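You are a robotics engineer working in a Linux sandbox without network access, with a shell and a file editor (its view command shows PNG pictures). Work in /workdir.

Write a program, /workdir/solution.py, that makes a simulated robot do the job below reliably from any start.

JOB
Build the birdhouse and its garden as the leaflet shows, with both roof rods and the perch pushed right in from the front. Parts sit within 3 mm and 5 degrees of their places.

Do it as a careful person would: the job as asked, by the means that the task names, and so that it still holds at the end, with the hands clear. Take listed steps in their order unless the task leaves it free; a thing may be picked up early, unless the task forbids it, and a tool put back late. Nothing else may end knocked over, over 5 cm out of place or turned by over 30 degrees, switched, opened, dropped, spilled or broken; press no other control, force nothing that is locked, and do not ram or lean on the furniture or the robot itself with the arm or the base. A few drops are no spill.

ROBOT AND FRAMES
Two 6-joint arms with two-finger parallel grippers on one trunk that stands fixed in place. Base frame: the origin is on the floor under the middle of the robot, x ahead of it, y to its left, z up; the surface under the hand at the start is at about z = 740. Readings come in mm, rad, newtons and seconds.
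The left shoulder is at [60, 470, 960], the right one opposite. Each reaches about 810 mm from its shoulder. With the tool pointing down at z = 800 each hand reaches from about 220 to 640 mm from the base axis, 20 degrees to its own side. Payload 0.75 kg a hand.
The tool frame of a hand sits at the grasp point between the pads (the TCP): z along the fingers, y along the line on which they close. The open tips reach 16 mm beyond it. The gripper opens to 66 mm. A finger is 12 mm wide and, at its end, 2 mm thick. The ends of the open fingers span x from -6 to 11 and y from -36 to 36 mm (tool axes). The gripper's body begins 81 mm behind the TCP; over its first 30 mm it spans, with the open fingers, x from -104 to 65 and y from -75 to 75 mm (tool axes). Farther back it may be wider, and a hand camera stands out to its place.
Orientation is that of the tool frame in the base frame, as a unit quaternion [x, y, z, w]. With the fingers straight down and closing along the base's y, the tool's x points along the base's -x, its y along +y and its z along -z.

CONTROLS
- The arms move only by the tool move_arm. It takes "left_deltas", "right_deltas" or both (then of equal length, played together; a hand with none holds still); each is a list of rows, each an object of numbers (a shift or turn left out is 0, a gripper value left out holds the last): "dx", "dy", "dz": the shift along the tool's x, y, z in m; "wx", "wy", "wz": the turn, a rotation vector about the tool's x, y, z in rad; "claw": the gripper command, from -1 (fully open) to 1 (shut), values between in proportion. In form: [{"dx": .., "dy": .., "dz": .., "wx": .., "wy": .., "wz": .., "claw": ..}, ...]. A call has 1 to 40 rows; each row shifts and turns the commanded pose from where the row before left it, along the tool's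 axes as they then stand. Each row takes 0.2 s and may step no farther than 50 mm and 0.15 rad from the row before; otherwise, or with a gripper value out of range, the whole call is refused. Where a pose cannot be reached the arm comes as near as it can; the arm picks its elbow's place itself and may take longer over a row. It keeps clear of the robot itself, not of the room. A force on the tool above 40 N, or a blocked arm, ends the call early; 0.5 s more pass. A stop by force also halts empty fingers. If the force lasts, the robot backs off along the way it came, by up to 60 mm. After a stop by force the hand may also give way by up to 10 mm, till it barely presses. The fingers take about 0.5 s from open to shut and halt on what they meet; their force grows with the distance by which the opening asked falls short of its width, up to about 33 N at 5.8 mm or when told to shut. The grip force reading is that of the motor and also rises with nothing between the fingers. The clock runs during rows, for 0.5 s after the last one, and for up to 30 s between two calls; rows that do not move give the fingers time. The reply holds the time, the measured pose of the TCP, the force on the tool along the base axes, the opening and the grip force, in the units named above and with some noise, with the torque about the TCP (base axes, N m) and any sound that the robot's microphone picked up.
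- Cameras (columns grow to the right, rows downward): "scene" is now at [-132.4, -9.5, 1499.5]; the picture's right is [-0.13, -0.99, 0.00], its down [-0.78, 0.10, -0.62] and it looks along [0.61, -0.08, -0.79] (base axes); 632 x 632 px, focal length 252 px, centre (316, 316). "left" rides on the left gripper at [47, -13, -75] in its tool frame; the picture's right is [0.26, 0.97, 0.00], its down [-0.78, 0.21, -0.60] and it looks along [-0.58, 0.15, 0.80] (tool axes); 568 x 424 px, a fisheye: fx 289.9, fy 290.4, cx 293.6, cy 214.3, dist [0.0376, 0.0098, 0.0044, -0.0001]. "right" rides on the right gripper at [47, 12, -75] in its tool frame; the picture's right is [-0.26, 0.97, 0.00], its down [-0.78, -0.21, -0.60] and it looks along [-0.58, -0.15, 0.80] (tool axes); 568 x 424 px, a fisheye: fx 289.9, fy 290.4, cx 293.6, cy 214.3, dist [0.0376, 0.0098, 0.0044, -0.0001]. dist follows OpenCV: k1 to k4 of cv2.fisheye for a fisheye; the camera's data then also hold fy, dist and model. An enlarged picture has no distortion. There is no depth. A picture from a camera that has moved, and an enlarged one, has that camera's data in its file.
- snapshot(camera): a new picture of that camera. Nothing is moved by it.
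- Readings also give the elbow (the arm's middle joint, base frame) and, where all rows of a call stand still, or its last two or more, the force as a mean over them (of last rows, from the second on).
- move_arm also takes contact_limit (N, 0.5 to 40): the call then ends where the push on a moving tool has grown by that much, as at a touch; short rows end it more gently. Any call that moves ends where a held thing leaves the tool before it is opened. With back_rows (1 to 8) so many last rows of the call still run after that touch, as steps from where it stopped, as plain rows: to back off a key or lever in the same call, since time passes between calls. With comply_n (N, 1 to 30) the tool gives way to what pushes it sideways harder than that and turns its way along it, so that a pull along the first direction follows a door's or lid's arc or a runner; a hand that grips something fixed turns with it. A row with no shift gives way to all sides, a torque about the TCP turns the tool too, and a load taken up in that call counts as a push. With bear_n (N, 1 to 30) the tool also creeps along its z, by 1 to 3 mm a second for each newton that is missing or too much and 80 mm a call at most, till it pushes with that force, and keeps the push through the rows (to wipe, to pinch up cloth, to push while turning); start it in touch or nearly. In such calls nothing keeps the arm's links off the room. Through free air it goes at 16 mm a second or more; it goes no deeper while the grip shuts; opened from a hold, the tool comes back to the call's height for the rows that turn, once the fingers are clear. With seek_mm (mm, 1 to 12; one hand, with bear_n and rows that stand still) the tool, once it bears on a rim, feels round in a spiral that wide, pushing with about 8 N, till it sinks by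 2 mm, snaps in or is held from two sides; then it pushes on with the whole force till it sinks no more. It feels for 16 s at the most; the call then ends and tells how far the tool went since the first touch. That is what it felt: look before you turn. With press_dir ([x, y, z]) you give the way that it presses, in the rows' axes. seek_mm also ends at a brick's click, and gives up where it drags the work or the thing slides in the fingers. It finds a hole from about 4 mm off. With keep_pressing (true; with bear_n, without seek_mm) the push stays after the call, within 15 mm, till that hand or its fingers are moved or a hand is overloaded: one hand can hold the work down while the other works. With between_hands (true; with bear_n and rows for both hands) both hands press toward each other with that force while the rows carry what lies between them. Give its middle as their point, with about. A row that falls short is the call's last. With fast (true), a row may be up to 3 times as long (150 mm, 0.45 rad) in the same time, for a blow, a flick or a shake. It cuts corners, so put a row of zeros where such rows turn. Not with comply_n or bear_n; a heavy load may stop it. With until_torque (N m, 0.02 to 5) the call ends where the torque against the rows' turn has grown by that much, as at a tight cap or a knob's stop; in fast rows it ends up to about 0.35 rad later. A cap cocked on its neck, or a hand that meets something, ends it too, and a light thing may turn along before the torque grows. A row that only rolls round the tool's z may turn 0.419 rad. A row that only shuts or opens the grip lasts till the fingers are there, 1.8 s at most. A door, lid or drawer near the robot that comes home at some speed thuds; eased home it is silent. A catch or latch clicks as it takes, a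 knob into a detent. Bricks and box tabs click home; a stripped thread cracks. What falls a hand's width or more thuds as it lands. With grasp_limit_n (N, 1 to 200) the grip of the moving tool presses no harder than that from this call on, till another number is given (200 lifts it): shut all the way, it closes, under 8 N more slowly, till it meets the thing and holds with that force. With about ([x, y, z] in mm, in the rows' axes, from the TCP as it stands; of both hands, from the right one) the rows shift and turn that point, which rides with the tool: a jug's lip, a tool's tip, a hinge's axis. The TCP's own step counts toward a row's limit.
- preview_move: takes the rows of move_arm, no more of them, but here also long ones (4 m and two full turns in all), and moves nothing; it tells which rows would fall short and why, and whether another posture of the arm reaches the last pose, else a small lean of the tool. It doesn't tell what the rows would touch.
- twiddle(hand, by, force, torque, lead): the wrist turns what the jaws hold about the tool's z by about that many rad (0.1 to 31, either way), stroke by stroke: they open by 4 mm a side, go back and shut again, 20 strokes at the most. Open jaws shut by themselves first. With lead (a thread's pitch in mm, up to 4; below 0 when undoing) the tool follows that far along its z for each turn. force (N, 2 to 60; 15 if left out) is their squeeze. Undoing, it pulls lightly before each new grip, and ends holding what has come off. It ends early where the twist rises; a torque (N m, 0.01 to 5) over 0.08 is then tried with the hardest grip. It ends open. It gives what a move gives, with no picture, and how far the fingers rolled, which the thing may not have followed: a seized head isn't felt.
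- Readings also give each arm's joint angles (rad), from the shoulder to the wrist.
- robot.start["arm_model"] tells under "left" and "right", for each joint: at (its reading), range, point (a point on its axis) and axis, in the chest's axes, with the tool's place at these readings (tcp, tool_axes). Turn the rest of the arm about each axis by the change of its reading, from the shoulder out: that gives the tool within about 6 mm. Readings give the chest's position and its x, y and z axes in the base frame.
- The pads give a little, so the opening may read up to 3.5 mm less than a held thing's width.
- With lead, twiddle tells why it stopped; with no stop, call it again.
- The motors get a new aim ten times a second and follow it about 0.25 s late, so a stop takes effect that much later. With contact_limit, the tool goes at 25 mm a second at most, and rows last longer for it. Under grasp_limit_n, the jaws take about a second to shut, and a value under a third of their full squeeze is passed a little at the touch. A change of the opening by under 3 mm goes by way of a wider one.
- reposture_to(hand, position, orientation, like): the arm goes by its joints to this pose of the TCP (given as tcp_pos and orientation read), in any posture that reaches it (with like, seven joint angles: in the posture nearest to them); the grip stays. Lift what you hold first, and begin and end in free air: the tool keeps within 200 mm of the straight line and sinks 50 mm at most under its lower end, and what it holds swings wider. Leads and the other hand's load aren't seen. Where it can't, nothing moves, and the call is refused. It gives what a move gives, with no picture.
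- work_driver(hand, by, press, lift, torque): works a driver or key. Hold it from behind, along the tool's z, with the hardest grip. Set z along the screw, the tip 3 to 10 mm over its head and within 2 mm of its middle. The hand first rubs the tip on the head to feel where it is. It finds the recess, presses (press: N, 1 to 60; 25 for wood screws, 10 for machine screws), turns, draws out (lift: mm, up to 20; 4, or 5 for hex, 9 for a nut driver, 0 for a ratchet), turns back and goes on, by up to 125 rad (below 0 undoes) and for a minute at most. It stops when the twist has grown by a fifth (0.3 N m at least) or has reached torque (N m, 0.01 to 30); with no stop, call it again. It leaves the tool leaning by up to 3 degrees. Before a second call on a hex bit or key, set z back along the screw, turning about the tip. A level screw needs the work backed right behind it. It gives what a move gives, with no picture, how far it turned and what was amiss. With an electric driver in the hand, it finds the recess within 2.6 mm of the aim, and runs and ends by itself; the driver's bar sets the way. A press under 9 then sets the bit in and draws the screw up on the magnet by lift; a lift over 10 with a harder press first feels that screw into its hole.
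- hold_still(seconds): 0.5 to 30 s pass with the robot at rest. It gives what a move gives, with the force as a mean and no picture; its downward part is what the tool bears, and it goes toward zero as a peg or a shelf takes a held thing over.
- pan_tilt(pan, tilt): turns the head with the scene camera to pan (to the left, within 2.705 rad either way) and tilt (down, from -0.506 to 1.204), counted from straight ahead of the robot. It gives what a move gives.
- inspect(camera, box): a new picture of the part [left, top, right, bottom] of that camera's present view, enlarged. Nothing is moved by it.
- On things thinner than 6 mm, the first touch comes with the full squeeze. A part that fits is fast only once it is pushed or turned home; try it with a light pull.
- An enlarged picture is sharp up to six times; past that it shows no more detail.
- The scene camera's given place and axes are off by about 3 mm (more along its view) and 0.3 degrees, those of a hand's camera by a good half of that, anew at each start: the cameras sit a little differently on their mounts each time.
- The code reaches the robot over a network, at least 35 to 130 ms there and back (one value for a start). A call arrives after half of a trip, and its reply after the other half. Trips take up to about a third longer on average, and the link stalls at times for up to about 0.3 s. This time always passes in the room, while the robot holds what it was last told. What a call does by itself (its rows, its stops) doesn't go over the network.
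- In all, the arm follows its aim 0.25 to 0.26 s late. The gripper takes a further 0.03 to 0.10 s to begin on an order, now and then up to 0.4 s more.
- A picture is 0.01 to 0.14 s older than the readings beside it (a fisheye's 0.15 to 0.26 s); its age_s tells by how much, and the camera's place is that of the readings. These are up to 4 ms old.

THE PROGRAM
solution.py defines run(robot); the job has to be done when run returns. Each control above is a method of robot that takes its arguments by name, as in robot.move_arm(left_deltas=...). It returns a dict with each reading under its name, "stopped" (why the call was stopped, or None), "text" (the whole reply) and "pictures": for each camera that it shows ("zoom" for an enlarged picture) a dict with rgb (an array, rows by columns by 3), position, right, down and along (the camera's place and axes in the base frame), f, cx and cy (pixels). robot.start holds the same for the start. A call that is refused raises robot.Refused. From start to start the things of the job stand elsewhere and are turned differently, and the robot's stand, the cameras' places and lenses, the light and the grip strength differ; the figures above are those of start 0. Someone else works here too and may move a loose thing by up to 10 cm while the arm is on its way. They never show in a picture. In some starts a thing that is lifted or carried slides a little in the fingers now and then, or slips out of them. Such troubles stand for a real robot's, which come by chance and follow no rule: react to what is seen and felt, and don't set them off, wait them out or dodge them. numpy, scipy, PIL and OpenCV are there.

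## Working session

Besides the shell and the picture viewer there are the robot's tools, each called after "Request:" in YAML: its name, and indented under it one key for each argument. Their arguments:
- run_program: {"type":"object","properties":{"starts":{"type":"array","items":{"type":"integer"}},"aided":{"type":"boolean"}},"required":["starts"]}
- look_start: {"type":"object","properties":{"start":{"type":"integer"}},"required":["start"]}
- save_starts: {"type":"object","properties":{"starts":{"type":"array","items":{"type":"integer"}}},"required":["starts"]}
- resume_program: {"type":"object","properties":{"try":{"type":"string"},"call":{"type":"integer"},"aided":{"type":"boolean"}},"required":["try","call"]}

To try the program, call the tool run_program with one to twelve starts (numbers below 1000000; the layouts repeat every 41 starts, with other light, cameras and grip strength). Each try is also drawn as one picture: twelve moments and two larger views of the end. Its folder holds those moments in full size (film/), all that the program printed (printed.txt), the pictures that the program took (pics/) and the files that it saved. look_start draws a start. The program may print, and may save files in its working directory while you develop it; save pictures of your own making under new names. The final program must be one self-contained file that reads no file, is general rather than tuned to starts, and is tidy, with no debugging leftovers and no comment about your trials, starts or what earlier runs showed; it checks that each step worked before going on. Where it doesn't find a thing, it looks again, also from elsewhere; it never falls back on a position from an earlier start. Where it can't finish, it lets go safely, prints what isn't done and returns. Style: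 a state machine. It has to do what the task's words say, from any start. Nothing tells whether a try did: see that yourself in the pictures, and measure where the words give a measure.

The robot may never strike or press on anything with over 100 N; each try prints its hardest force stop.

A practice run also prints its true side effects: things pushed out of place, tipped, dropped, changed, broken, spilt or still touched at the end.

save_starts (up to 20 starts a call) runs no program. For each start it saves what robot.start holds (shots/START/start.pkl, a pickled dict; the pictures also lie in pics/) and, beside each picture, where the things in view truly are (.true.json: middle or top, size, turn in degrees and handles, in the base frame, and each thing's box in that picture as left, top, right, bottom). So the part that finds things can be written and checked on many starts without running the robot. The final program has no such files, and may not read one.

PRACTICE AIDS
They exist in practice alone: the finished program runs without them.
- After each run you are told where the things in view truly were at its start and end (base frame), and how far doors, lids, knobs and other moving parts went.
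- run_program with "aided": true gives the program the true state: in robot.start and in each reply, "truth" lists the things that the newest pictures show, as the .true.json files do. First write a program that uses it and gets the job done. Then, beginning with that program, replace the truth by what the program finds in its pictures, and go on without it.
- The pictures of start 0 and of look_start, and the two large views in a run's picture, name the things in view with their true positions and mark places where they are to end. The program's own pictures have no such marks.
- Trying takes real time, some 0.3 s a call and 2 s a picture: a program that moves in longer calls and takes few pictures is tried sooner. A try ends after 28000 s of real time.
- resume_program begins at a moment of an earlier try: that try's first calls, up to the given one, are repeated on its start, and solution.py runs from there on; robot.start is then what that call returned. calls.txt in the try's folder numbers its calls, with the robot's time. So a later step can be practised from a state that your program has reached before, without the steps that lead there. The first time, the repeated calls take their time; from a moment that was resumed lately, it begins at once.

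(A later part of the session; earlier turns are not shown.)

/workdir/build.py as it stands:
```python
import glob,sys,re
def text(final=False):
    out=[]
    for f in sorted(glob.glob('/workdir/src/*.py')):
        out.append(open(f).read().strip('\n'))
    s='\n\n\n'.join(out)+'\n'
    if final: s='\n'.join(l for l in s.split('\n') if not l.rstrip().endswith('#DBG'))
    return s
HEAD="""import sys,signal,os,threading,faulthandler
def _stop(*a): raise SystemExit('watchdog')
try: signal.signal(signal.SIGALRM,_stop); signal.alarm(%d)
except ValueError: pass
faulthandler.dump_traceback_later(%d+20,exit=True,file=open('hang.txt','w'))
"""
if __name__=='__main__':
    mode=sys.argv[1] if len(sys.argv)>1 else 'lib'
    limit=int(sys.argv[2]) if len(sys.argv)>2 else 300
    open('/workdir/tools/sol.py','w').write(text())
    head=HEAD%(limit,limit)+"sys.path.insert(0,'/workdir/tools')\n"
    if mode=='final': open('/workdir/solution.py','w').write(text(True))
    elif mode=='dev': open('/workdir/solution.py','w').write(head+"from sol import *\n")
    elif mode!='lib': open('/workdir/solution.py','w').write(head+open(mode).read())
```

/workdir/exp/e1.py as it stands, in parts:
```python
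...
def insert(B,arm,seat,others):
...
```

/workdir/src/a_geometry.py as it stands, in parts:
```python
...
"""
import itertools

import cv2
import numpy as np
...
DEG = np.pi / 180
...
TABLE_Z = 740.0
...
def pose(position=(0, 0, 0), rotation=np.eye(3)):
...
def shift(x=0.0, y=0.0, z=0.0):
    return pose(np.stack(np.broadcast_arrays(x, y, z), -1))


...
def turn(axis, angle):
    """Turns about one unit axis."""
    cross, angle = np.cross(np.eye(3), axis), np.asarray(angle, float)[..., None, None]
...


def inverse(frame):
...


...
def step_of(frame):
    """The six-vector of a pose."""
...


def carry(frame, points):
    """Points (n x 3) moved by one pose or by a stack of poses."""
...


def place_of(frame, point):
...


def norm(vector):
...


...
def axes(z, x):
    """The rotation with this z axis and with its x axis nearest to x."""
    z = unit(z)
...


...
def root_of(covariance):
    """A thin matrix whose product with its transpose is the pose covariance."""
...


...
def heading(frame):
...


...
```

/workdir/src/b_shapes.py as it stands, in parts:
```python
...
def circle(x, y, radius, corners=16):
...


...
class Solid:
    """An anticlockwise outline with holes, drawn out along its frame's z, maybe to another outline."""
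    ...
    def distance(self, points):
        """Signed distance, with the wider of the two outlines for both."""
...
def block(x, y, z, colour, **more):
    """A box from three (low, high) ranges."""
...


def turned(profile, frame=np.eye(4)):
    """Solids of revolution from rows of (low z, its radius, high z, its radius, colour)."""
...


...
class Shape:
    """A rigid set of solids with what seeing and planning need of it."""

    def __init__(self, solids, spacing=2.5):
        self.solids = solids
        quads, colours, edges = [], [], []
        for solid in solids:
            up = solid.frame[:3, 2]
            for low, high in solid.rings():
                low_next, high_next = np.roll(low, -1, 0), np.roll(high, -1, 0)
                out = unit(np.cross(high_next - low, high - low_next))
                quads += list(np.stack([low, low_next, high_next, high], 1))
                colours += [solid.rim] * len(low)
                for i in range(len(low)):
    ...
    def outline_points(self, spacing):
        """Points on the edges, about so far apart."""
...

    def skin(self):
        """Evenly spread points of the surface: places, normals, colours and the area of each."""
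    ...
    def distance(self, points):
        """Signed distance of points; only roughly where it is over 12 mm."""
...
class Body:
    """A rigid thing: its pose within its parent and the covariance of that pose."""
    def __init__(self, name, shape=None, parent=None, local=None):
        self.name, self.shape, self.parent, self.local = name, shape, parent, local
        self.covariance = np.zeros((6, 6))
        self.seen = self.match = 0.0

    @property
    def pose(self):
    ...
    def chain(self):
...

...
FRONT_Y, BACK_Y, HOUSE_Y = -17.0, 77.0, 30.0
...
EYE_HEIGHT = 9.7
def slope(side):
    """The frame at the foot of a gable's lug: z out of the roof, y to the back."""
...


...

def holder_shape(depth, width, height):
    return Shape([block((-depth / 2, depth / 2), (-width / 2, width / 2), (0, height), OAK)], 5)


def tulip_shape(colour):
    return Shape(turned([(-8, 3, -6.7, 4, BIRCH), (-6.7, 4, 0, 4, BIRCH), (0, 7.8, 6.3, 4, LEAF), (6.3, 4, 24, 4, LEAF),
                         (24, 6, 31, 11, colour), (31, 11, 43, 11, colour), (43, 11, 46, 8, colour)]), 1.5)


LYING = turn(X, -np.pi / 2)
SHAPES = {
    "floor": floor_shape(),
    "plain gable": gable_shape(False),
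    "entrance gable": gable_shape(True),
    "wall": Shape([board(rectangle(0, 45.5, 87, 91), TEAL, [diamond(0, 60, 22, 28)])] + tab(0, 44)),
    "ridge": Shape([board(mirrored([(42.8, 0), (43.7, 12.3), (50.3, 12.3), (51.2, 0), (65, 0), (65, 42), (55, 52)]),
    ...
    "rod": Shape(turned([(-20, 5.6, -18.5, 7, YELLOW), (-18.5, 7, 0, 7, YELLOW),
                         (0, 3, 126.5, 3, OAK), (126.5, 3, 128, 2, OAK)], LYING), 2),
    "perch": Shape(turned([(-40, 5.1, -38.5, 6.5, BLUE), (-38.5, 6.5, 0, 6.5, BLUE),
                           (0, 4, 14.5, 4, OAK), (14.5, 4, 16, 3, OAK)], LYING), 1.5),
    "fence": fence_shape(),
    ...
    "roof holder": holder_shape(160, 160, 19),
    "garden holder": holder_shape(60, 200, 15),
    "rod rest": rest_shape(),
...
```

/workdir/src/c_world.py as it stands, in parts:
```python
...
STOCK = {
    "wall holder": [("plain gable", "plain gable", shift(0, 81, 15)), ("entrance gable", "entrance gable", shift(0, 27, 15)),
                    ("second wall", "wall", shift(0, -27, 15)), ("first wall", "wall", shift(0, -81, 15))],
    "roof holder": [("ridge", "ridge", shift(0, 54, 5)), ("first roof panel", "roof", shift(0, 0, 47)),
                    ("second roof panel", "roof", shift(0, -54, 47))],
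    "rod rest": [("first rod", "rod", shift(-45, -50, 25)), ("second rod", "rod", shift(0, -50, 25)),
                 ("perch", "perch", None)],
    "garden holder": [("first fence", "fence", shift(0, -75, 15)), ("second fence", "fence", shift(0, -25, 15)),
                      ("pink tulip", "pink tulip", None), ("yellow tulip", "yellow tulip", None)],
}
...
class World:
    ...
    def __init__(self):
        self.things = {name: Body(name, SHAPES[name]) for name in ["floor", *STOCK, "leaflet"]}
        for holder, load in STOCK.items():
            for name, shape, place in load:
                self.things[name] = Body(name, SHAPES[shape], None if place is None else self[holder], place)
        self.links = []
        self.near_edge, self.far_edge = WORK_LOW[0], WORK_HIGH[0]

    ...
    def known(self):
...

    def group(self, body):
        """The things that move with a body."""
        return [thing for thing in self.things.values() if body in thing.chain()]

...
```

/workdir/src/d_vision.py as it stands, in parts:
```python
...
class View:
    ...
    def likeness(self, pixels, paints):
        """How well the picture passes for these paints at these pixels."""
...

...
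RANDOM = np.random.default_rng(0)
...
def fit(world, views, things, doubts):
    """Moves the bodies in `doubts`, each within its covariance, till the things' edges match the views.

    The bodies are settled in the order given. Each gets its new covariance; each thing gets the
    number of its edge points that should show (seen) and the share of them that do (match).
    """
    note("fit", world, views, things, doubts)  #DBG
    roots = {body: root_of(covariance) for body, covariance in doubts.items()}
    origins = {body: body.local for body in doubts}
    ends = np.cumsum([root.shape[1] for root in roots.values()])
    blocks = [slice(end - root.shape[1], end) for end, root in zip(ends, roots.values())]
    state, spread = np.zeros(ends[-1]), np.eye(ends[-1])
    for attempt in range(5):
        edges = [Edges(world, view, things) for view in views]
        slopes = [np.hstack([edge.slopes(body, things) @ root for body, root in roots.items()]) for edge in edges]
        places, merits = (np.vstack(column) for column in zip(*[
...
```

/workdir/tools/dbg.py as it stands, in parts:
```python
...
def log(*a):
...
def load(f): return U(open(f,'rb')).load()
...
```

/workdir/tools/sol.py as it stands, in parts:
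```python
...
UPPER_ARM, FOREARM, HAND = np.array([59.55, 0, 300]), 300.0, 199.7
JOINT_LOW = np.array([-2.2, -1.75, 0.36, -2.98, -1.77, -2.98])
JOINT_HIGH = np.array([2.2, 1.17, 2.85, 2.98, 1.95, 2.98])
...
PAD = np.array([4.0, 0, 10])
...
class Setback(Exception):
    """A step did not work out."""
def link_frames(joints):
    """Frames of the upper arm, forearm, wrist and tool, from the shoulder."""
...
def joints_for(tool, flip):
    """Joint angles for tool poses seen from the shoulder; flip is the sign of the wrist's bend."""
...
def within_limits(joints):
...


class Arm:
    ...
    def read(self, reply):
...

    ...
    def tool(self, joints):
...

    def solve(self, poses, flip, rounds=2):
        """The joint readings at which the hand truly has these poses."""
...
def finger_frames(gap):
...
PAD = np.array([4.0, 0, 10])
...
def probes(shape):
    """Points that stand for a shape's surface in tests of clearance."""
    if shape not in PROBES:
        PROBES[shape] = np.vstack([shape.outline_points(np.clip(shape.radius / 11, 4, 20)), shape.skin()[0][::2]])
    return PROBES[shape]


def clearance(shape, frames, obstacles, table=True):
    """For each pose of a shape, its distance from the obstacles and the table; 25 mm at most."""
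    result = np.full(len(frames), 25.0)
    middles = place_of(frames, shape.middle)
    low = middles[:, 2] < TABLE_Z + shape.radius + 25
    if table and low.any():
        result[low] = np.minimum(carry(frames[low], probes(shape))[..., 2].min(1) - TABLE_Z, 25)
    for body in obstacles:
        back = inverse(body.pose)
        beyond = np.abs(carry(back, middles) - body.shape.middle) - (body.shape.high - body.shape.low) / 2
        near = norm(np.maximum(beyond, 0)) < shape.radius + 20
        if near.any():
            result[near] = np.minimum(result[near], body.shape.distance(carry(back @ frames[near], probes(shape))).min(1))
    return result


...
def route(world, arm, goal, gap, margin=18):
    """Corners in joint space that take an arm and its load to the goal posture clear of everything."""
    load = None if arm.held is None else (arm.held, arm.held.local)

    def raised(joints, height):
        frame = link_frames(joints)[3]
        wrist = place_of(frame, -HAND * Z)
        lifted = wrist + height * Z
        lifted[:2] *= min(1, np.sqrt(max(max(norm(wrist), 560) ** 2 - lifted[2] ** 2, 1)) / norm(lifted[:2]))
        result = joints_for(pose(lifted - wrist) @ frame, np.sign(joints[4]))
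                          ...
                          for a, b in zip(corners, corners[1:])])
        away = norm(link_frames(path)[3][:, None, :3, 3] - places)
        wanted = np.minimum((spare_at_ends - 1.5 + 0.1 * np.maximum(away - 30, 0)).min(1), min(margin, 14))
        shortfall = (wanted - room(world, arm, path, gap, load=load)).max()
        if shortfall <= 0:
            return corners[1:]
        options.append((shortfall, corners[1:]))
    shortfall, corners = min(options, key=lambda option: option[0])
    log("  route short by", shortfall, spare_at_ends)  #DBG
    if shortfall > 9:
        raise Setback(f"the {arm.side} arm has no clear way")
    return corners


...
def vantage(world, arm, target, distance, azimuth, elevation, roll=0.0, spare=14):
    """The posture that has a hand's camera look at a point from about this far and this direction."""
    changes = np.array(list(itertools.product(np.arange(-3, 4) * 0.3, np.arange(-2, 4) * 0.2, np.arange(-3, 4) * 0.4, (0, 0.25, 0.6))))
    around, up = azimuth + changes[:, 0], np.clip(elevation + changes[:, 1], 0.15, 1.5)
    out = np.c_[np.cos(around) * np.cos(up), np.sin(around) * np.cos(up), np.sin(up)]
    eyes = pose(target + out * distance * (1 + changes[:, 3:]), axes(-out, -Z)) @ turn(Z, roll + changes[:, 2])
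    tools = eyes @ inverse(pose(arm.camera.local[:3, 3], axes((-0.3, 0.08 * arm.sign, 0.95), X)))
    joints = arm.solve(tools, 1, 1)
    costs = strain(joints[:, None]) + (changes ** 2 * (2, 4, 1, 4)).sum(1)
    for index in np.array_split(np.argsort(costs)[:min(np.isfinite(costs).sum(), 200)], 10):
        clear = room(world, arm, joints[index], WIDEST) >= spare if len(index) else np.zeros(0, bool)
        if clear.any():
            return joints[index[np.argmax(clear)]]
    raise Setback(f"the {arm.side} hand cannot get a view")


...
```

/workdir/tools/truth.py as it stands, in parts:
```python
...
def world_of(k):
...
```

View /workdir/v/a.png

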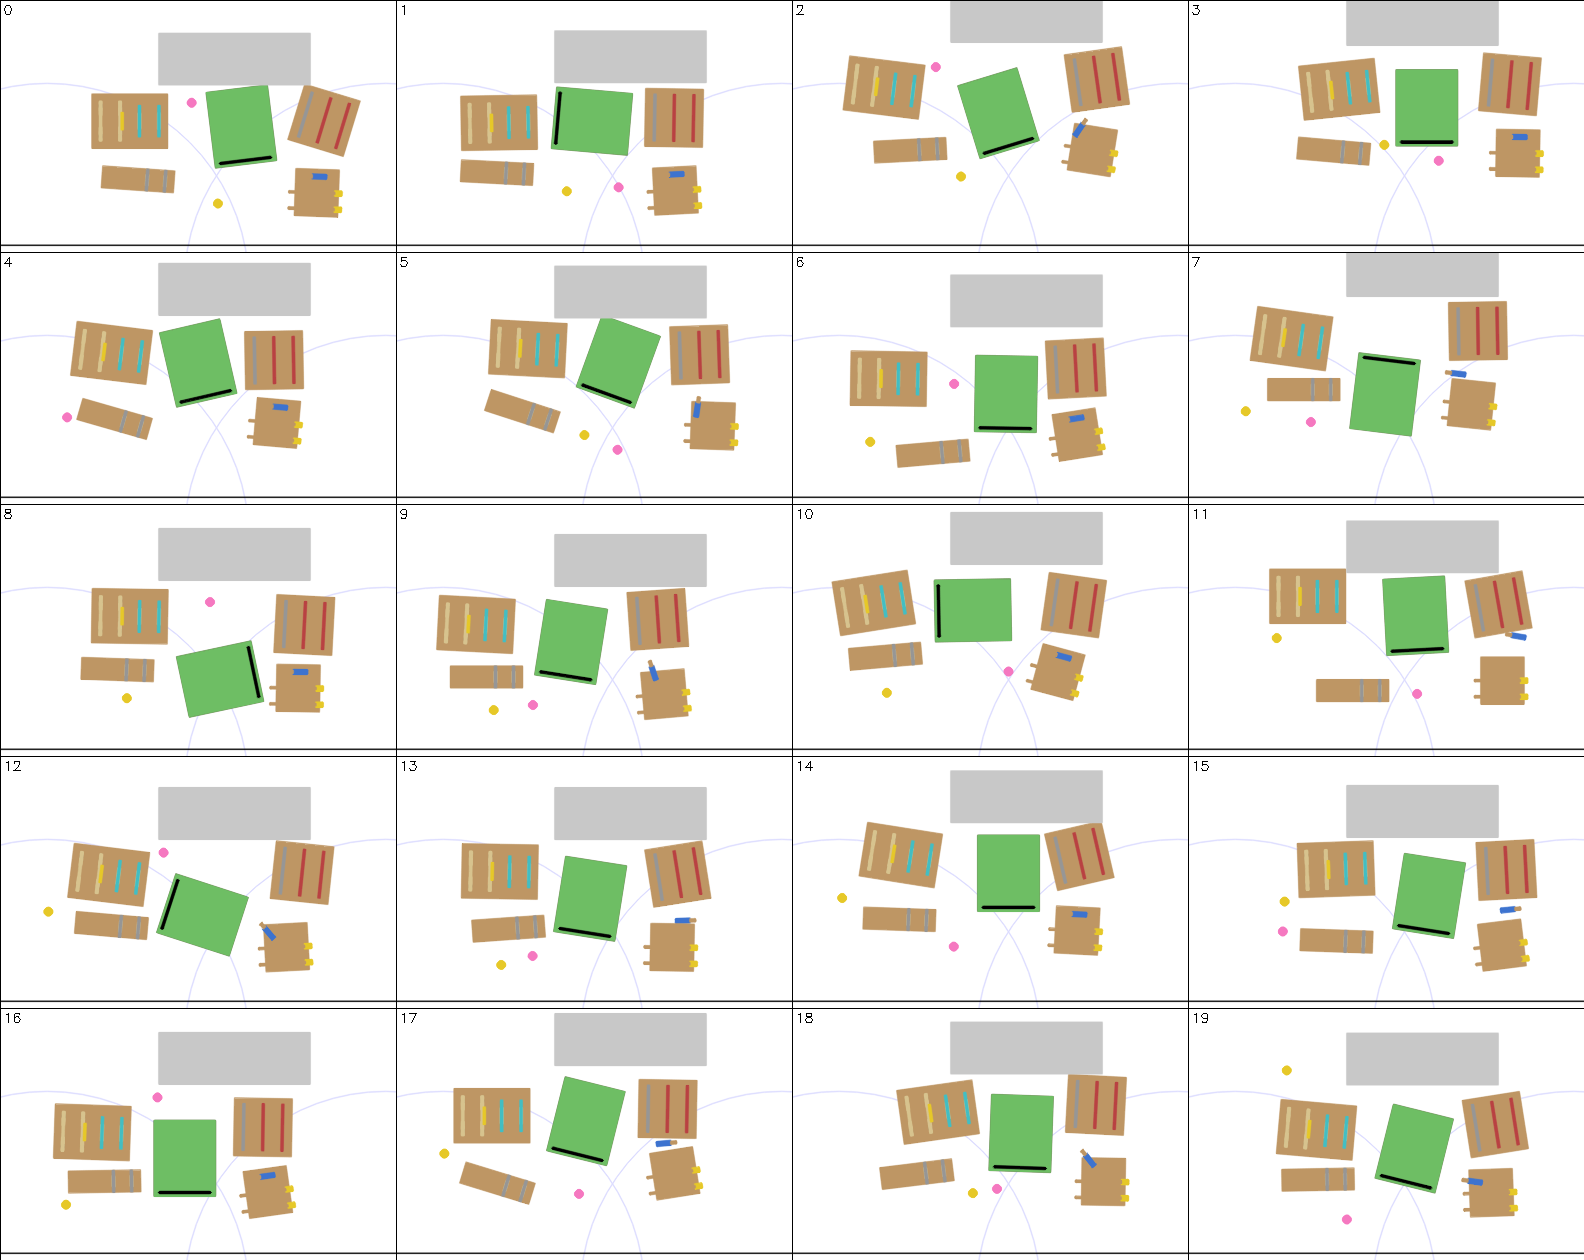

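View /workdir/v/b.png

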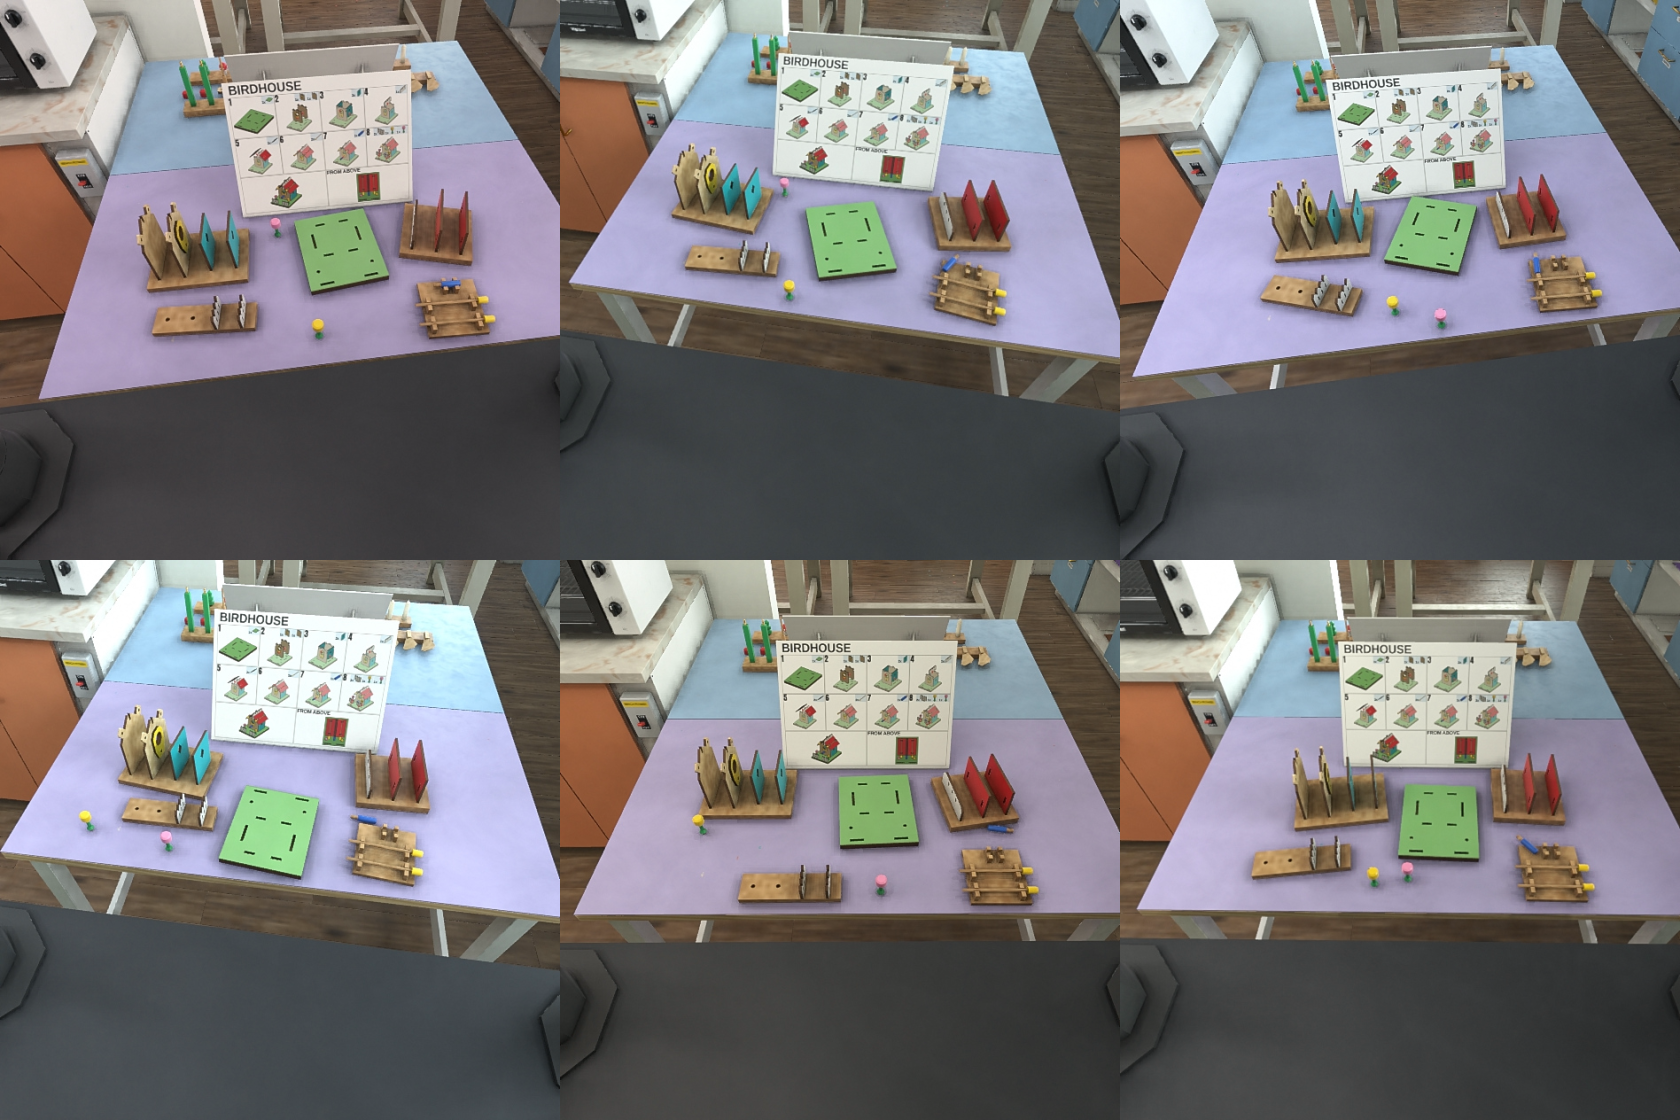

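```bash
cd /workdir && rm -rf src_old && cp -r src src_old && cat > src/f_plan.py <<'E'
# ---------------------------------------------------------------- keeping clear

PROBES = {}


def probes(shape):
    """Points that stand for a shape's surface in tests of clearance."""
    if shape not in PROBES:
        PROBES[shape] = np.vstack([shape.outline_points(np.clip(shape.radius / 11, 4, 20)), shape.skin()[0][::2]])
    return PROBES[shape]


def clearance(shape, frames, obstacles, table=True):
    """For each pose of a shape, its distance from the obstacles and the table; 25 mm at most."""
    result = np.full(len(frames), 25.0)
    middles = place_of(frames, shape.middle)
    low = middles[:, 2] < TABLE_Z + shape.radius + 25
    if table and low.any():
        result[low] = np.minimum(carry(frames[low], probes(shape))[..., 2].min(1) - TABLE_Z, 25)
    for body in obstacles:
        back = inverse(body.pose)
        beyond = np.abs(carry(back, middles) - body.shape.middle) - (body.shape.high - body.shape.low) / 2
        near = norm(np.maximum(beyond, 0)) < shape.radius + 20
        if near.any():
            distances = body.shape.distance(carry(back @ frames[near], probes(shape)))
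            result[near] = np.minimum(result[near], distances.min(1))
    return result


def hand_room(tools, gaps, things, touched=None):
    """The room to spare around palm and fingers in each tool pose; the fingers may meet the touched thing."""
    others = [thing for thing in things if thing is not touched]
    fingers = [clearance(SHAPES["finger"], tools @ frame, others) for frame in finger_frames(gaps)]
    return np.minimum.reduce([clearance(SHAPES["palm"], tools, things) - 4, *fingers])


def arm_room(arm, joints, things):
    _, fore, wrist, _ = arm.frames(joints)
    return np.minimum(clearance(SHAPES["forearm"], fore, things) - 10, clearance(SHAPES["wrist"], wrist, things) - 8)


def room(world, arm, joints, more=()):
    """The room to spare around a whole arm and its load in each posture."""
    own = [arm.held, *arm.limbs, *arm.fingers]
    things, tools = [body for body in [*world.known(), *world.links, *more] if body not in own], arm.tool(joints)
    spare = np.minimum(arm_room(arm, joints, things), hand_room(tools, arm.gap, things))
    return spare if arm.held is None else np.minimum(spare, clearance(arm.held.shape, tools @ arm.held.local, things))


def tightness(spare):
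    return np.where(spare < 0.3, np.inf, 2.5 * np.maximum(1 - spare / 6, 0) ** 2)


def strain(joints):
    """How awkward each posture of sequences (.. x n x 6) is for fine work; infinite where it can't be reached."""
    margin, bend = np.minimum(joints - JOINT_LOW, JOINT_HIGH - joints), np.abs(joints[..., 4])
    cost = (6 * np.maximum(0.25 - margin, 0).sum(-1) + 2 * np.maximum(1.0 - joints[..., 2], 0)
            + 6 * np.maximum(0.4 - bend, 0))
    leap = np.abs(np.diff(joints, axis=-2, prepend=joints[..., :1, :])).max(-1)
    return np.where((margin < 0.03).any(-1) | (bend < 0.15) | (leap > 1.2), np.inf, cost)


def easiest(arm, poses):
    """For sequences of tool poses (m x n), the joints and the worst strain with the better bend of the wrist."""
    joints = np.stack([arm.solve(poses, flip, 0) for flip in (1, -1)])
    costs = strain(joints).max(-1) + np.array([[0], [0.7]])
    better = np.argmin(costs, 0), np.arange(len(poses))
    return joints[better], costs[better]


def route(world, arm, goal):
    """Corners in joint space that take an arm and its load to the goal posture clear of everything."""
    def raised(joints, height):
        frame = link_frames(joints)[3]
        wrist = place_of(frame, -HAND * Z)
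        lifted = wrist + height * Z
        lifted[:2] *= min(1, np.sqrt(max(max(norm(wrist), 590) ** 2 - lifted[2] ** 2, 1)) / norm(lifted[:2]))
        result = joints_for(pose(lifted - wrist) @ frame, np.sign(joints[4]))
        if np.abs(result - joints)[3:].max() > 1 or not within_limits(result):
            result[3:] = joints[3:]
        return np.clip(result, JOINT_LOW, JOINT_HIGH) if height else joints

    ends = np.array([arm.joints, goal])
    spare_at_ends, places = room(world, arm, ends), link_frames(ends)[3][:, :3, 3]
    options = []
    for first, second in ((0, 0), (40, 40), (90, 40), (40, 90), (110, 110), (170, 110), (110, 170), (190, 190), (270, 270)):
        corners = np.array([arm.joints, raised(arm.joints, first / 2), raised(arm.joints, first),
                            raised(goal, second), raised(goal, second / 2), goal])
        path = np.vstack([np.linspace(a, b, int(np.abs((b - a) * (40, 40, 40, 16, 20, 10)).max()) + 2)[1:]
                          for a, b in zip(corners, corners[1:])])
        away = norm(link_frames(path)[3][:, None, :3, 3] - places)
        wanted = np.minimum((spare_at_ends - 1.5 + 0.1 * np.maximum(away - 30, 0)).min(1), 14)
        shortfall = (wanted - room(world, arm, path)).max()
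        if shortfall <= 0:
            return corners[1:]
        options.append((shortfall, corners[1:]))
    shortfall, corners = min(options, key=lambda option: option[0])
    log("  route short by", shortfall, spare_at_ends)  #DBG
    if shortfall > 9:
        raise Setback(f"the {arm.side} arm has no clear way")
    return corners


def vantage(world, arm, target, distance, azimuth, elevation, roll=0.0, more=()):
    """The posture that has a hand's camera look at a point from about this far and this direction."""
    changes = np.array(list(itertools.product(np.arange(-3, 4) * 0.3, np.arange(-2, 4) * 0.2, np.arange(-3, 4) * 0.4,
                                              (0, 0.25, 0.6))))
    around, up = azimuth + changes[:, 0], np.clip(elevation + changes[:, 1], 0.15, 1.5)
    out = np.c_[np.cos(around) * np.cos(up), np.sin(around) * np.cos(up), np.sin(up)]
    eyes = pose(target + out * distance * (1 + changes[:, 3:]), axes(-out, -Z)) @ turn(Z, roll + changes[:, 2])
    tools = eyes @ inverse(pose(arm.camera.local[:3, 3], axes((-0.3, 0.08 * arm.sign, 0.95), X)))
    joints = arm.solve(tools, 1, 1)
    costs = strain(joints[:, None])[:, 0] + (changes ** 2 * (2, 4, 1, 4)).sum(1)
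    for index in np.array_split(np.argsort(costs)[:min(np.isfinite(costs).sum(), 300)], 15):
        clear = room(world, arm, joints[index], more) >= 14 if len(index) else np.zeros(0, bool)
        if clear.any():
            return joints[index[np.argmax(clear)]]
    raise Setback(f"the {arm.side} hand cannot get a view")


# ---------------------------------------------------------------- grips and seats

HALF_TURN = turn(Z, np.array([0, np.pi]))
ALL_ROUND = np.arange(24) * 15 * DEG
STANDOFF, LIFT, HOVER = 50.0, 28.0, 18.0


def tip_reach(tilt):
    """How far the fingertips reach beyond the pads' middle in a direction at this tilt from their own."""
    return 6.3 * abs(np.cos(tilt * DEG)) + 5.5 * abs(np.sin(tilt * DEG))


def board_grips(spots, opening=18):
    """Grips on a board's faces from rows of (x, z, least tilt, most tilt, best tilt, cost)."""
    return [(shift(x, 0, z) @ turn(Y, np.pi + tilt * DEG), cost + ((tilt - best) / 45) ** 2, 6, opening)
            for x, z, least, most, best, cost in spots for tilt in np.arange(least, most + 1, 7.5)]


def round_grips(frame, spots, sink, spare):
    """Grips across a turned part from rows of (place on its axis, width, least, most and best tilt, cost).

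    The fingertips reach no more than `sink` beyond the axis.
    """
    return [(frame @ shift(min(sink - tip_reach(90 - tilt), 0), 0, z) @ turn(Y, tilt * DEG),
             cost + ((tilt - best) / 45) ** 2, width, width + spare)
            for z, width, least, most, best, cost in spots for tilt in range(least, most + 1, 15)]


def pinch_grips(frame, width, opening, sink, cost, tilts=(-30, -15, 0, 15, 30)):
    """Grips from above the frame that close along its y and reach so far under its origin."""
    return [(frame @ shift(z=tip_reach(tilt) - sink) @ turn(Y, np.pi + tilt * DEG), cost + (tilt / 30) ** 2, width, opening)
            for tilt in tilts]


def both_sides(grips):
    return [(twin @ frame, *rest) for frame, *rest in grips for twin in HALF_TURN]


class Kind:
    """How things of one shape are handled.

    A grip is given as the pads' pose on the thing, its cost, the width there and the fingers' opening for it.
    The twins are the turns that leave the thing the same; the nose is the point that goes in first.
    """

    def __init__(self, grips, twins, nose=(0, 0, -8)):
        pads, self.costs, self.widths, self.openings = (np.repeat(column, 2, 0) for column in zip(*grips))
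        pads[1::2] = pads[1::2] @ HALF_TURN[1]
        self.grips, self.twins, self.nose = twins @ (pads @ pose(-PAD))[:, None], twins, nose


GABLE_SPOTS = [(0, 115, 0, 60, 0, 0), (36, 92, -30, 75, 20, 3)]
TULIP = Kind(round_grips(np.eye(4), [(37, 22, 105, 180, 165, 0)], 8, 14), turn(Z, ALL_ROUND))
KINDS = {SHAPES[name]: kind for name, kind in {
    "floor": Kind([grip for side in (-1, 1) for frame, width, cost in [
        (shift(70.075 * side, HOUSE_Y - 5) @ turn(Z, np.pi / 2), 29.85, 0), (shift(48 * side, -100.575), 8.85, 0.5),
        (shift(28 * side, 92.575), 24.85, 1)] for grip in pinch_grips(frame, width, width + 3.6, 5.8, cost)], HALF_TURN[:1]),
    "plain gable": Kind(board_grips(GABLE_SPOTS), HALF_TURN),
    "entrance gable": Kind(both_sides(board_grips(GABLE_SPOTS, 24)), HALF_TURN[:1]),
    "wall": Kind(board_grips([(0, 81, 0, 60, 0, 0), (12, 82, -45, 45, 0, 0.3), (22, 83, -45, 45, 0, 0.8)]), HALF_TURN),
    "ridge": Kind(board_grips([(0, 29, 0, 60, 0, 0), (13, 36, -60, 60, 0, 0.7)]), HALF_TURN, (0, 0, 6)),
    "roof": Kind(board_grips([(53.5 + tip_reach(90 - tilt), z, tilt, tilt, 70, z / 60)
                              for z in (0, 12, 24, 34) for tilt in np.arange(30, 91, 7.5)]),
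                 np.concatenate([HALF_TURN, HALF_TURN @ turn(X, np.pi)]), (0, 0, 0)),
    "rod": Kind(round_grips(LYING, [(-10, 14, 15, 90, 45, 0)], 5, 9), turn(Y, ALL_ROUND), (0, 128, 0)),
    "perch": Kind(round_grips(LYING, [(-32, 13, 30, 75, 45, 0.2), (-19, 13, 30, 90, 45, 0), (9, 8, 75, 105, 90, 0.5)], 3.5, 9)
                  + pinch_grips(shift(y=-12), 56, 66, 3.5, 1, [0]), turn(Y, ALL_ROUND), (0, 16, 0)),
    "fence": Kind(board_grips([(0, 23, 0, 60, 0, 0), (8, 24, -60, 60, 0, 0.3), (23, 24, -45, 45, 0, 1.2)]), HALF_TURN),
    "pink tulip": TULIP,
    "yellow tulip": TULIP,
}.items()}


class Seat:
    """A place for a part on a base, or on the table, and the way out of it.

    The gates tell how far out along that way the part meets a narrow opening.
    """

    def __init__(self, name, shape, base, local, gates, out=Z):
        self.name, self.shape, self.base, self.local, self.gates, self.out = name, shape, base, local, gates, out
        self.hover = max(gates, default=0) + HOVER
        self.part, self.done = None, False

    @property
    def frame(self):
        return np.eye(4) if self.base is None else self.base.pose

    @property
    def way(self):
        return self.frame[:3, :3] @ self.out

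    def pose_at(self, depth):
        return self.frame @ pose(np.multiply.outer(depth, self.out)) @ self.local

    def stages(self, grips):
        """For each grip the tool's poses when hovering, half way in, home and drawn back."""
        poses = self.pose_at([self.hover, self.hover / 2, 0]) @ grips[..., None, :, :]
        return np.concatenate([poses, poses[..., -1:, :, :] @ shift(z=-30)], -3)

    def miss(self, part, point):
        """How far a point of the part is out along the way and aside of it, and how far the part is turned."""
        offset = place_of(part.pose, point) - place_of(self.pose_at(0), point)
        turned_by = norm((step_of(inverse(self.pose_at(0)) @ part.pose) * part.freedom)[3:])
        return offset @ self.way, norm(np.cross(offset, self.way)), turned_by

    def holds(self, part, millimetres, degrees):
        out, aside, turned_by = self.miss(part, part.shape.middle)
        return np.hypot(out, aside) < millimetres and turned_by < degrees * DEG


def leaflet_steps(floor):
    """The seats that each step of the leaflet fills."""
    def seat(name, shape, local, gates, out=Z):
        return Seat(name, SHAPES[shape], floor, local, gates, out)

    sides, across = (("left", -1), ("right", 1)), turn(Z, np.pi / 2)
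    return [
        [seat("back gable", "plain gable", shift(y=BACK_Y), [8.5])],
        [seat("front gable", "entrance gable", shift(y=FRONT_Y), [8.5])],
        [seat(name + " wall", "wall", shift(52 * side, HOUSE_Y) @ across, [122, 96, 8.5]) for name, side in sides],
        [seat("ridge", "ridge", shift(0, HOUSE_Y, 107.7) @ across, [27, 14.6, 12.3])],
        [seat(name + " roof panel", "roof", shift(y=HOUSE_Y) @ slope(side) @ pose(3 * Z, np.c_[Y, Z, X]), [20],
              slope(side)[:3, 2]) for name, side in sides],
        [seat(name + " rod", "rod", shift(y=HOUSE_Y - 65) @ slope(side) @ shift(z=EYE_HEIGHT), [128, 113, 19], -Y)
         for name, side in sides],
        [seat("perch", "perch", shift(0, FRONT_Y - 9, 44), [16], -Y)],
        [seat(name + " fence", "fence", shift(48 * side, -93), [8.5]) for name, side in sides]
        + [seat(name, name, shift(60 * side, -58), [8]) for name, side in (("pink tulip", -1), ("yellow tulip", 1))],
    ]


# ---------------------------------------------------------------- planning

Transfer = namedtuple("Transfer", "cost arm part seat grip width opening flip")


def pick_stages(tools):
    """The tool's poses around grips: standing off, half way, gripping and lifted."""
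    return np.stack([tools @ shift(z=-STANDOFF), tools @ shift(z=-STANDOFF / 2), tools, shift(z=LIFT) @ tools], -3)


def rate(arm, stages, gaps, things, touched=None):
    """Costs and wrist bends for the stages (grips x twins x 4) of picking or placing; one gap for each grip."""
    poses, gaps = stages.reshape(-1, 4, 4, 4), np.repeat(gaps, stages.shape[1])
    joints, costs = easiest(arm, poses)
    spare = np.where(np.isfinite(costs), 25.0, 0)
    for stage in (2, 0, 1, 3):
        live = spare > 0
        if live.any():
            spare[live] = np.minimum.reduce([spare[live], arm_room(arm, joints[live, stage], things),
                                             hand_room(poses[live, stage], gaps[live], things, touched)])
    return (costs + tightness(spare)).reshape(stages.shape[:2]), np.sign(joints[:, 0, 4]).reshape(stages.shape[:2])


def rate_picks(arm, part, frame, things):
    kind = KINDS[part.shape]
    costs, flips = rate(arm, pick_stages(frame @ kind.grips), kind.openings, things, part)
    return costs + kind.costs[:, None], flips


def rate_placing(arm, seat, things):
    """For each grip the cost of bringing a part into the seat with it."""
    kind = KINDS[seat.shape]
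    return rate(arm, seat.stages(kind.grips), kind.widths + 5, things)[0].min(1)


def plan_transfer(world, arms, part, seat, failures=()):
    """The cheapest way to pick a part where it is and bring it into a seat; grips like failed ones cost more."""
    kind, plans = KINDS[part.shape], []
    for arm in arms:
        costs, flips = rate_picks(arm, part, part.pose, world.obstacles())
        if np.isfinite(costs).any():
            costs += rate_placing(arm, seat, world.obstacles(part))[:, None]
        for failed in failures:
            if failed.arm is arm and failed.part is part:
                costs += np.exp(-norm(step_of(inverse(failed.grip) @ kind.grips) / np.repeat([20, 0.3], 3)))
        grip, twin = np.unravel_index(np.argmin(costs), costs.shape)
        plans.append(Transfer(costs[grip, twin], arm, part, seat, kind.grips[grip, twin], kind.widths[grip],
                              kind.openings[grip], flips[grip, twin]))
    return cheapest(plans)


def cheapest(plans):
    return min((plan for plan in plans if plan is not None and np.isfinite(plan.cost)),
               key=lambda plan: plan.cost, default=None)


def plan_placing(world, arm, seat):
    """For the part as it is held, the best of its twins for a seat and the wrist's bend to go with it."""
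    twins = KINDS[seat.shape].twins
    stages = seat.stages(twins @ inverse(arm.held.local))
    joints, costs = easiest(arm, stages)
    things, tools = world.obstacles(arm.held), stages.reshape(-1, 4, 4)
    spare = np.minimum(arm_room(arm, joints.reshape(-1, 6), things), hand_room(tools, arm.gap + 3, things))
    costs += tightness(spare.reshape(len(twins), -1).min(1) + 2)
    if not np.isfinite(costs.min()):
        raise Setback(f"the {arm.held.name} cannot go in as it is held")
    return twins[np.argmin(costs)], np.sign(joints[np.argmin(costs), 0, 4])


def plan_regrip(world, arms, part, seat):
    """A transfer to a free spot of the table from where the part can be brought into its seat."""
    things, kind = world.obstacles(part), KINDS[part.shape]
    spots = shift(*np.mgrid[world.near_edge + 60:world.far_edge - 60:30, -420:421:30].reshape(2, -1))
    frames = (spots[:, None] @ turn(Z, ALL_ROUND[::2]) @ lying(part.shape)[0]).reshape(-1, 4, 4)
    frames = frames[clearance(part.shape, frames, things, False) > 22]
    options = []
    for arm in arms:
        placing = rate_placing(arm, seat, things)
        grips = kind.grips[np.argsort(placing + kind.costs)[:4]]
        grips = grips[np.arange(4), np.argmin((lying(part.shape)[0] @ grips)[..., 2, 2], 1)]
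        rough = np.min([easiest(arm, pick_stages(frames @ grip))[1] for grip in grips], 0) + placing.min()
        rough += norm(frames[:, :3, 3] - part.middle) / 400 + RANDOM.uniform(0, 0.5, len(frames))
        for index in [index for index in np.argsort(rough)[:12] if np.isfinite(rough[index])]:
            options.append(((rate_picks(arm, part, frames[index], things)[0].min(1) + placing).min(), index))
    for cost, index in sorted(options)[:8]:
        plan = plan_transfer(world, arms, part, Seat("table", part.shape, None, frames[index], []))
        if np.isfinite(cost) and plan is not None:
            return plan._replace(cost=plan.cost + cost)
    return None


def plan_parking(world, arms, tulip):
    """A transfer of a tulip to a free hole of the garden holder."""
    holder = world["garden holder"]
    holes = [shift(0, y, 15) for y in (25, 75)]
    taken = [thing.local[1, 3] for thing in world.group(holder) if thing is not holder]
    return cheapest(plan_transfer(world, arms, tulip, Seat("garden holder", tulip.shape, holder, hole, [8]))
                    for hole in holes if all(abs(y - hole[1, 3]) > 20 for y in taken))


def site_costs(world, arms, work, sites):
    """For each (part, seat) of the work in turn, its cost with the floor at each of the sites."""
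    floor, rows = world["floor"], []
    house = [Body(thing.name, thing.shape, None, thing.pose) for thing in world.group(floor)
             if all(thing is not part for part, _ in work)]
    gone = world.group(floor)
    for part, seat in work:
        kind, best = KINDS[part.shape], np.full(len(sites), np.inf)
        gone.append(part)
        stages = seat.stages(kind.grips.reshape(-1, 4, 4))
        fits = tightness(hand_room(stages[:, 2], np.repeat(kind.widths, len(kind.twins)) + 5, house))
        stages = inverse(floor.pose) @ stages[:, [0, 2]]
        for arm in arms:
            picks = rate_picks(arm, part, part.pose, world.obstacles(*gone))[0].min(1) if part.known else kind.costs
            if len(kind.twins) == len(ALL_ROUND):
                picks = np.minimum(picks, kind.costs + 4)
            costs = np.repeat(picks, len(kind.twins)) + fits
            order = np.argsort(costs)[:min(np.isfinite(costs).sum(), 120)]
            for index in order[::len(order) // 40 + 1]:
                open_sites = best > costs[index]
                strains = easiest(arm, sites[open_sites, None] @ stages[index])[1]
                best[open_sites] = np.minimum(best[open_sites], strains + costs[index])
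        rows.append(best)
        house.append(Body(part.name, part.shape, None, seat.pose_at(0)))
    return np.array(rows)


def floor_room(sites, things):
    """For each pose of the floor, how far its outline keeps from the things, seen from above."""
    spare = np.full(sites.shape[:-2], 60.0)
    for thing in things:
        points = carry(thing.pose, thing.shape.edge_points)
        points = points[np.unique(np.round(points[:, :2] / 10), axis=0, return_index=True)[1]]
        near = norm(sites[..., :2, 3] - thing.middle[:2]) < thing.shape.radius + SHAPES["floor"].radius + 40
        beyond = np.abs(carry(inverse(sites[near]), points)[..., :2]) - SHAPES["floor"].high[:2]
        spare[near] = np.minimum(spare[near], beyond.max(-1).min(-1))
    return spare


def plan_drag(world, arms, work):
    """The floor's way to the site that suits the coming work best, and the loose tulips that are in that way."""
    floor = world["floor"]
    start = floor.pose[:3, 3]
    xs, ys = (middle + 20 * np.arange(min((low - middle) // 20, 0), max((high - middle) // 20, 0) + 1)
              for middle, low, high in ((start[0], 320, 640), (start[1], -200, 200)))
    sites = shift(xs[:, None, None], ys[:, None], start[2]) @ turn(Z, heading(floor.pose) + ALL_ROUND)
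    here = (np.argmin(np.abs(xs - start[0])), np.argmin(np.abs(ys - start[1])), 0)
    others = [thing for thing in world.known() if floor not in thing.chain()]
    tulips = [thing for thing in others if KINDS.get(thing.shape) is TULIP and thing.parent is None]
    spare = np.minimum(floor_room(sites, [thing for thing in others if thing not in tulips]),
                       carry(sites, floor.shape.corners)[..., 0].min(-1) - world.near_edge + 15)
    crowded = sum((floor_room(sites, [tulip]) < 22 for tulip in tulips), np.zeros(spare.shape))
    toll = np.where(spare < min(5, spare[here] - 2), np.inf, np.maximum(18 - spare, 0) ** 2 / 200 + 0.2 * crowded)
    moves = np.indices((3, 3, 3)).reshape(3, -1).T - 1
    efforts = 0.12 * norm(moves * (1, 1, 1.6))
    effort = np.full(spare.shape, np.inf)
    effort[here] = 0
    for _ in range(50):
        padded = np.pad(effort, ((1, 1), (1, 1), (0, 0)), constant_values=np.inf)
        arrivals = np.array([np.roll(padded, move, (0, 1, 2))[1:-1, 1:-1] + cost for move, cost in zip(moves, efforts)])
        effort = np.minimum(effort, arrivals.min(0) + toll)
    nodes = np.argwhere(np.isfinite(effort) & ((sites[..., 0, 3] < 570) | (effort == 0)))
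    index = tuple(nodes.T)
    costs = np.minimum(site_costs(world, arms, work, sites[index]), 12)
    excess = costs - costs.min(1, keepdims=True)
    scores = (np.minimum(np.maximum.accumulate(excess), 3).sum(0) + np.minimum(excess, 3).sum(0) / 2 + excess[0]
              + effort[index] + (effort[index] > 0) * (1.5 + crowded[index] + 2 * toll[index]))
    path = [tuple(nodes[np.argmin(scores)])]
    log("site", sites[path[0]][:2, 3], heading(sites[path[0]]) / DEG, "score", scores.min(), "now", scores[effort[index] == 0], costs[:, np.argmin(scores)].round(1))  #DBG
    arrivals[len(moves) // 2] = np.inf
    while path[0] != here and len(path) < 60:
        path.insert(0, tuple((path[0] - moves[np.argmin(arrivals[(slice(None), *path[0])])]) % spare.shape))
    way = sites[tuple(np.transpose(path))]
    return way[1:], [tulip for tulip in tulips if floor_room(way[1:], [tulip]).min(initial=60) < 22]


def plan_leg(world, arms, way):
    """The pinch between a slot and the floor's edge that gets farthest along the floor's way, and how far."""
    floor, plans = world["floor"], []
    kind, house = KINDS[floor.shape], world.group(floor)
    for arm, flip in itertools.product(arms, (1, -1)):
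        picks = rate_picks(arm, floor, floor.pose, world.obstacles())[0][:, 0]
        for index in np.nonzero(np.isfinite(picks))[0]:
            tools = np.concatenate([floor.pose[None], way]) @ kind.grips[index, 0]
            joints = arm.solve(np.stack([tools, tools @ shift(z=-STANDOFF)]), flip, 0)
            things = world.obstacles(*house)
            spare = np.minimum(arm_room(arm, joints[0], things), hand_room(tools, kind.openings[index], things))
            costs = np.maximum.accumulate(strain(joints).max(0) + tightness(spare))[1:]
            count = np.isfinite(costs).sum()
            if count:
                cost = picks[index] + costs[count - 1] + (count < len(way)) * 2 + len(way) - count
                plans.append(Transfer(cost, arm, floor, way[:count], kind.grips[index, 0], kind.widths[index],
                                      kind.openings[index], flip))
    return cheapest(plans)
E
python3 - <<'E'
import re
def sub(f,a,b,n=1):
    s=open(f).read(); assert s.count(a)>=1,(f,a); open(f,'w').write(s.replace(a,b) if n==0 else s.replace(a,b,n))
sub('src/a_geometry.py','import itertools\n','import itertools\nfrom collections import Counter, namedtuple\n')
sub('src/b_shapes.py','''    """A rigid set of solids with what seeing and planning need of it."""

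    def __init__(self, solids, spacing=2.5):
        self.solids = solids
''','''    """A rigid set of solids with what seeing and planning need of it; a turned shape has an axis."""

    def __init__(self, solids, spacing=2.5, axis=np.zeros(3)):
        self.solids, self.axis = solids, axis
''')
sub('src/b_shapes.py','''        self.seen = self.match = 0.0
''','''        self.seen = self.match = 0.0
        self.freedom = np.r_[1, 1, 1, np.ones(3) if shape is None else 1 - shape.axis]
''')
sub('src/b_shapes.py','(43, 11, 46, 8, colour)]), 1.5)','(43, 11, 46, 8, colour)]), 1.5, Z)')
sub('src/b_shapes.py','LYING), 2),','LYING), 2, Y),')
sub('src/b_shapes.py','LYING), 1.5),','LYING), 1.5, Y),')
sub('src/b_shapes.py','''def holder_shape(depth, width, height):
    return Shape([block((-depth / 2, depth / 2), (-width / 2, width / 2), (0, height), OAK)], 5)
''','''def holder_shape(depth, width, height, holes=()):
    pits = [Solid(circle(0, y, 4.15), height - 1, height + 0.02, BURNT) for y in holes]
    return Shape([block((-depth / 2, depth / 2), (-width / 2, width / 2), (0, height), OAK), *pits], 5)
''')
sub('src/b_shapes.py','holder_shape(60, 200, 15)','holder_shape(60, 200, 15, (25, 75))')
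open('src/b_shapes.py','a').write('''

def lying(shape):
    """The poses, but for place and heading, in which a part lies on the table."""
    angles = [84 * DEG] if shape.axis[2] else [0] if shape.axis[1] else [np.pi / 2, -np.pi / 2]
    frames = turn(X, angles) @ pose(-shape.middle)
    return shift(z=TABLE_Z - carry(frames, shape.edge_points)[..., 2].min(1)) @ frames
''')
sub('src/d_vision.py','roots = {body: root_of(covariance) for body, covariance in doubts.items()}','roots = {body: root_of(covariance * np.outer(body.freedom, body.freedom)) for body, covariance in doubts.items()}')
sub('src/c_world.py','''        self.links = []
''','''        self.platform = Body("platform", SHAPES["platform"], None, np.eye(4))
        self.links = [self.platform]
''')
sub('src/c_world.py','''    def group(self, body):''','''    def obstacles(self, *without):
        """All that an arm has to keep clear of, but for the other arm."""
        return [thing for thing in self.known() if thing not in without] + [self.platform]

    def group(self, body):''')
E
cat > tools/ed.py <<'E'
def sub(f,a,b,n=1):
    f='/workdir/'+f;s=open(f).read(); assert s.count(a)>=1,(f,a); assert n==0 or s.count(a)==1,('many',f,a); open(f,'w').write(s.replace(a,b))
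E
cat > exp/t7.py <<'E'
import sys; sys.path.insert(0,'tools')
from truth import *
import dbg
for k in (0,2,5,7,11,18):
    _,view=dbg.load(f'runs/017_start{k}/over.pkl')
    xs, ys = np.arange(190, 860, 3), np.arange(-330, 360, 3)
    pixels = view.pixels(carry(inverse(view.camera.pose), shift(xs[:,None],ys,TABLE_Z)[...,:3,3]))
    cloth, paper = view.likeness(pixels, CLOTH), view.likeness(pixels, PRINT)
    near = np.argmin(np.cumsum(cloth.mean(1) - 0.3)[xs < 420])
    far = np.argmin(np.cumsum((paper-cloth)[:, np.abs(ys) < 150].mean(1) - 0.2)*(xs>500))
    mid=np.argmax(np.convolve((paper-cloth)[far+1: far+5].mean(0), np.ones(140), "same"))
    W=world_of(k)[0]
    print(k,xs[near],xs[far],ys[mid],xs[far]-xs[near],(paper-cloth)[far-3:far+8, np.abs(ys) < 150].mean(1),np.mean([W[n].pose[0,3] for n in STOCK]))
E
python3 build.py && python3 exp/t7.py
```

```text
0 190 640 -63 450 [-0.68 -0.78 -0.83 -0.58  0.22  0.65  0.7   0.74  0.72  0.66  0.58] 425.3191631762077
2 328 742 39 414 [-0.93 -0.92 -0.86 -0.47  0.25  0.6   0.59  0.58  0.61  0.53  0.41] 526.8847428461065
5 277 691 -3 414 [-0.72 -0.77 -0.72 -0.29  0.47  0.69  0.69  0.7   0.69  0.59  0.44] 481.6636560433568
7 322 859 -330 537 [0.02 0.02 0.02 0.02] 535.0011950520874
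11 274 688 -6 414 [-0.92 -0.91 -0.8   0.03  0.57  0.71  0.75  0.76  0.78  0.71  0.55] 465.34425039850356
18 277 691 -6 414 [-0.91 -0.88 -0.75 -0.09  0.55  0.7   0.72  0.75  0.75  0.67  0.5 ] 475.80750386038716/workdir/exp/t7.py:11: RuntimeWarning: Mean of empty slice.
  mid=np.argmax(np.convolve((paper-cloth)[far+1: far+5].mean(0), np.ones(140), "same"))
numpy/_core/_methods.py:136: RuntimeWarning: invalid value encountered in divide
  ret = um.true_divide(
```

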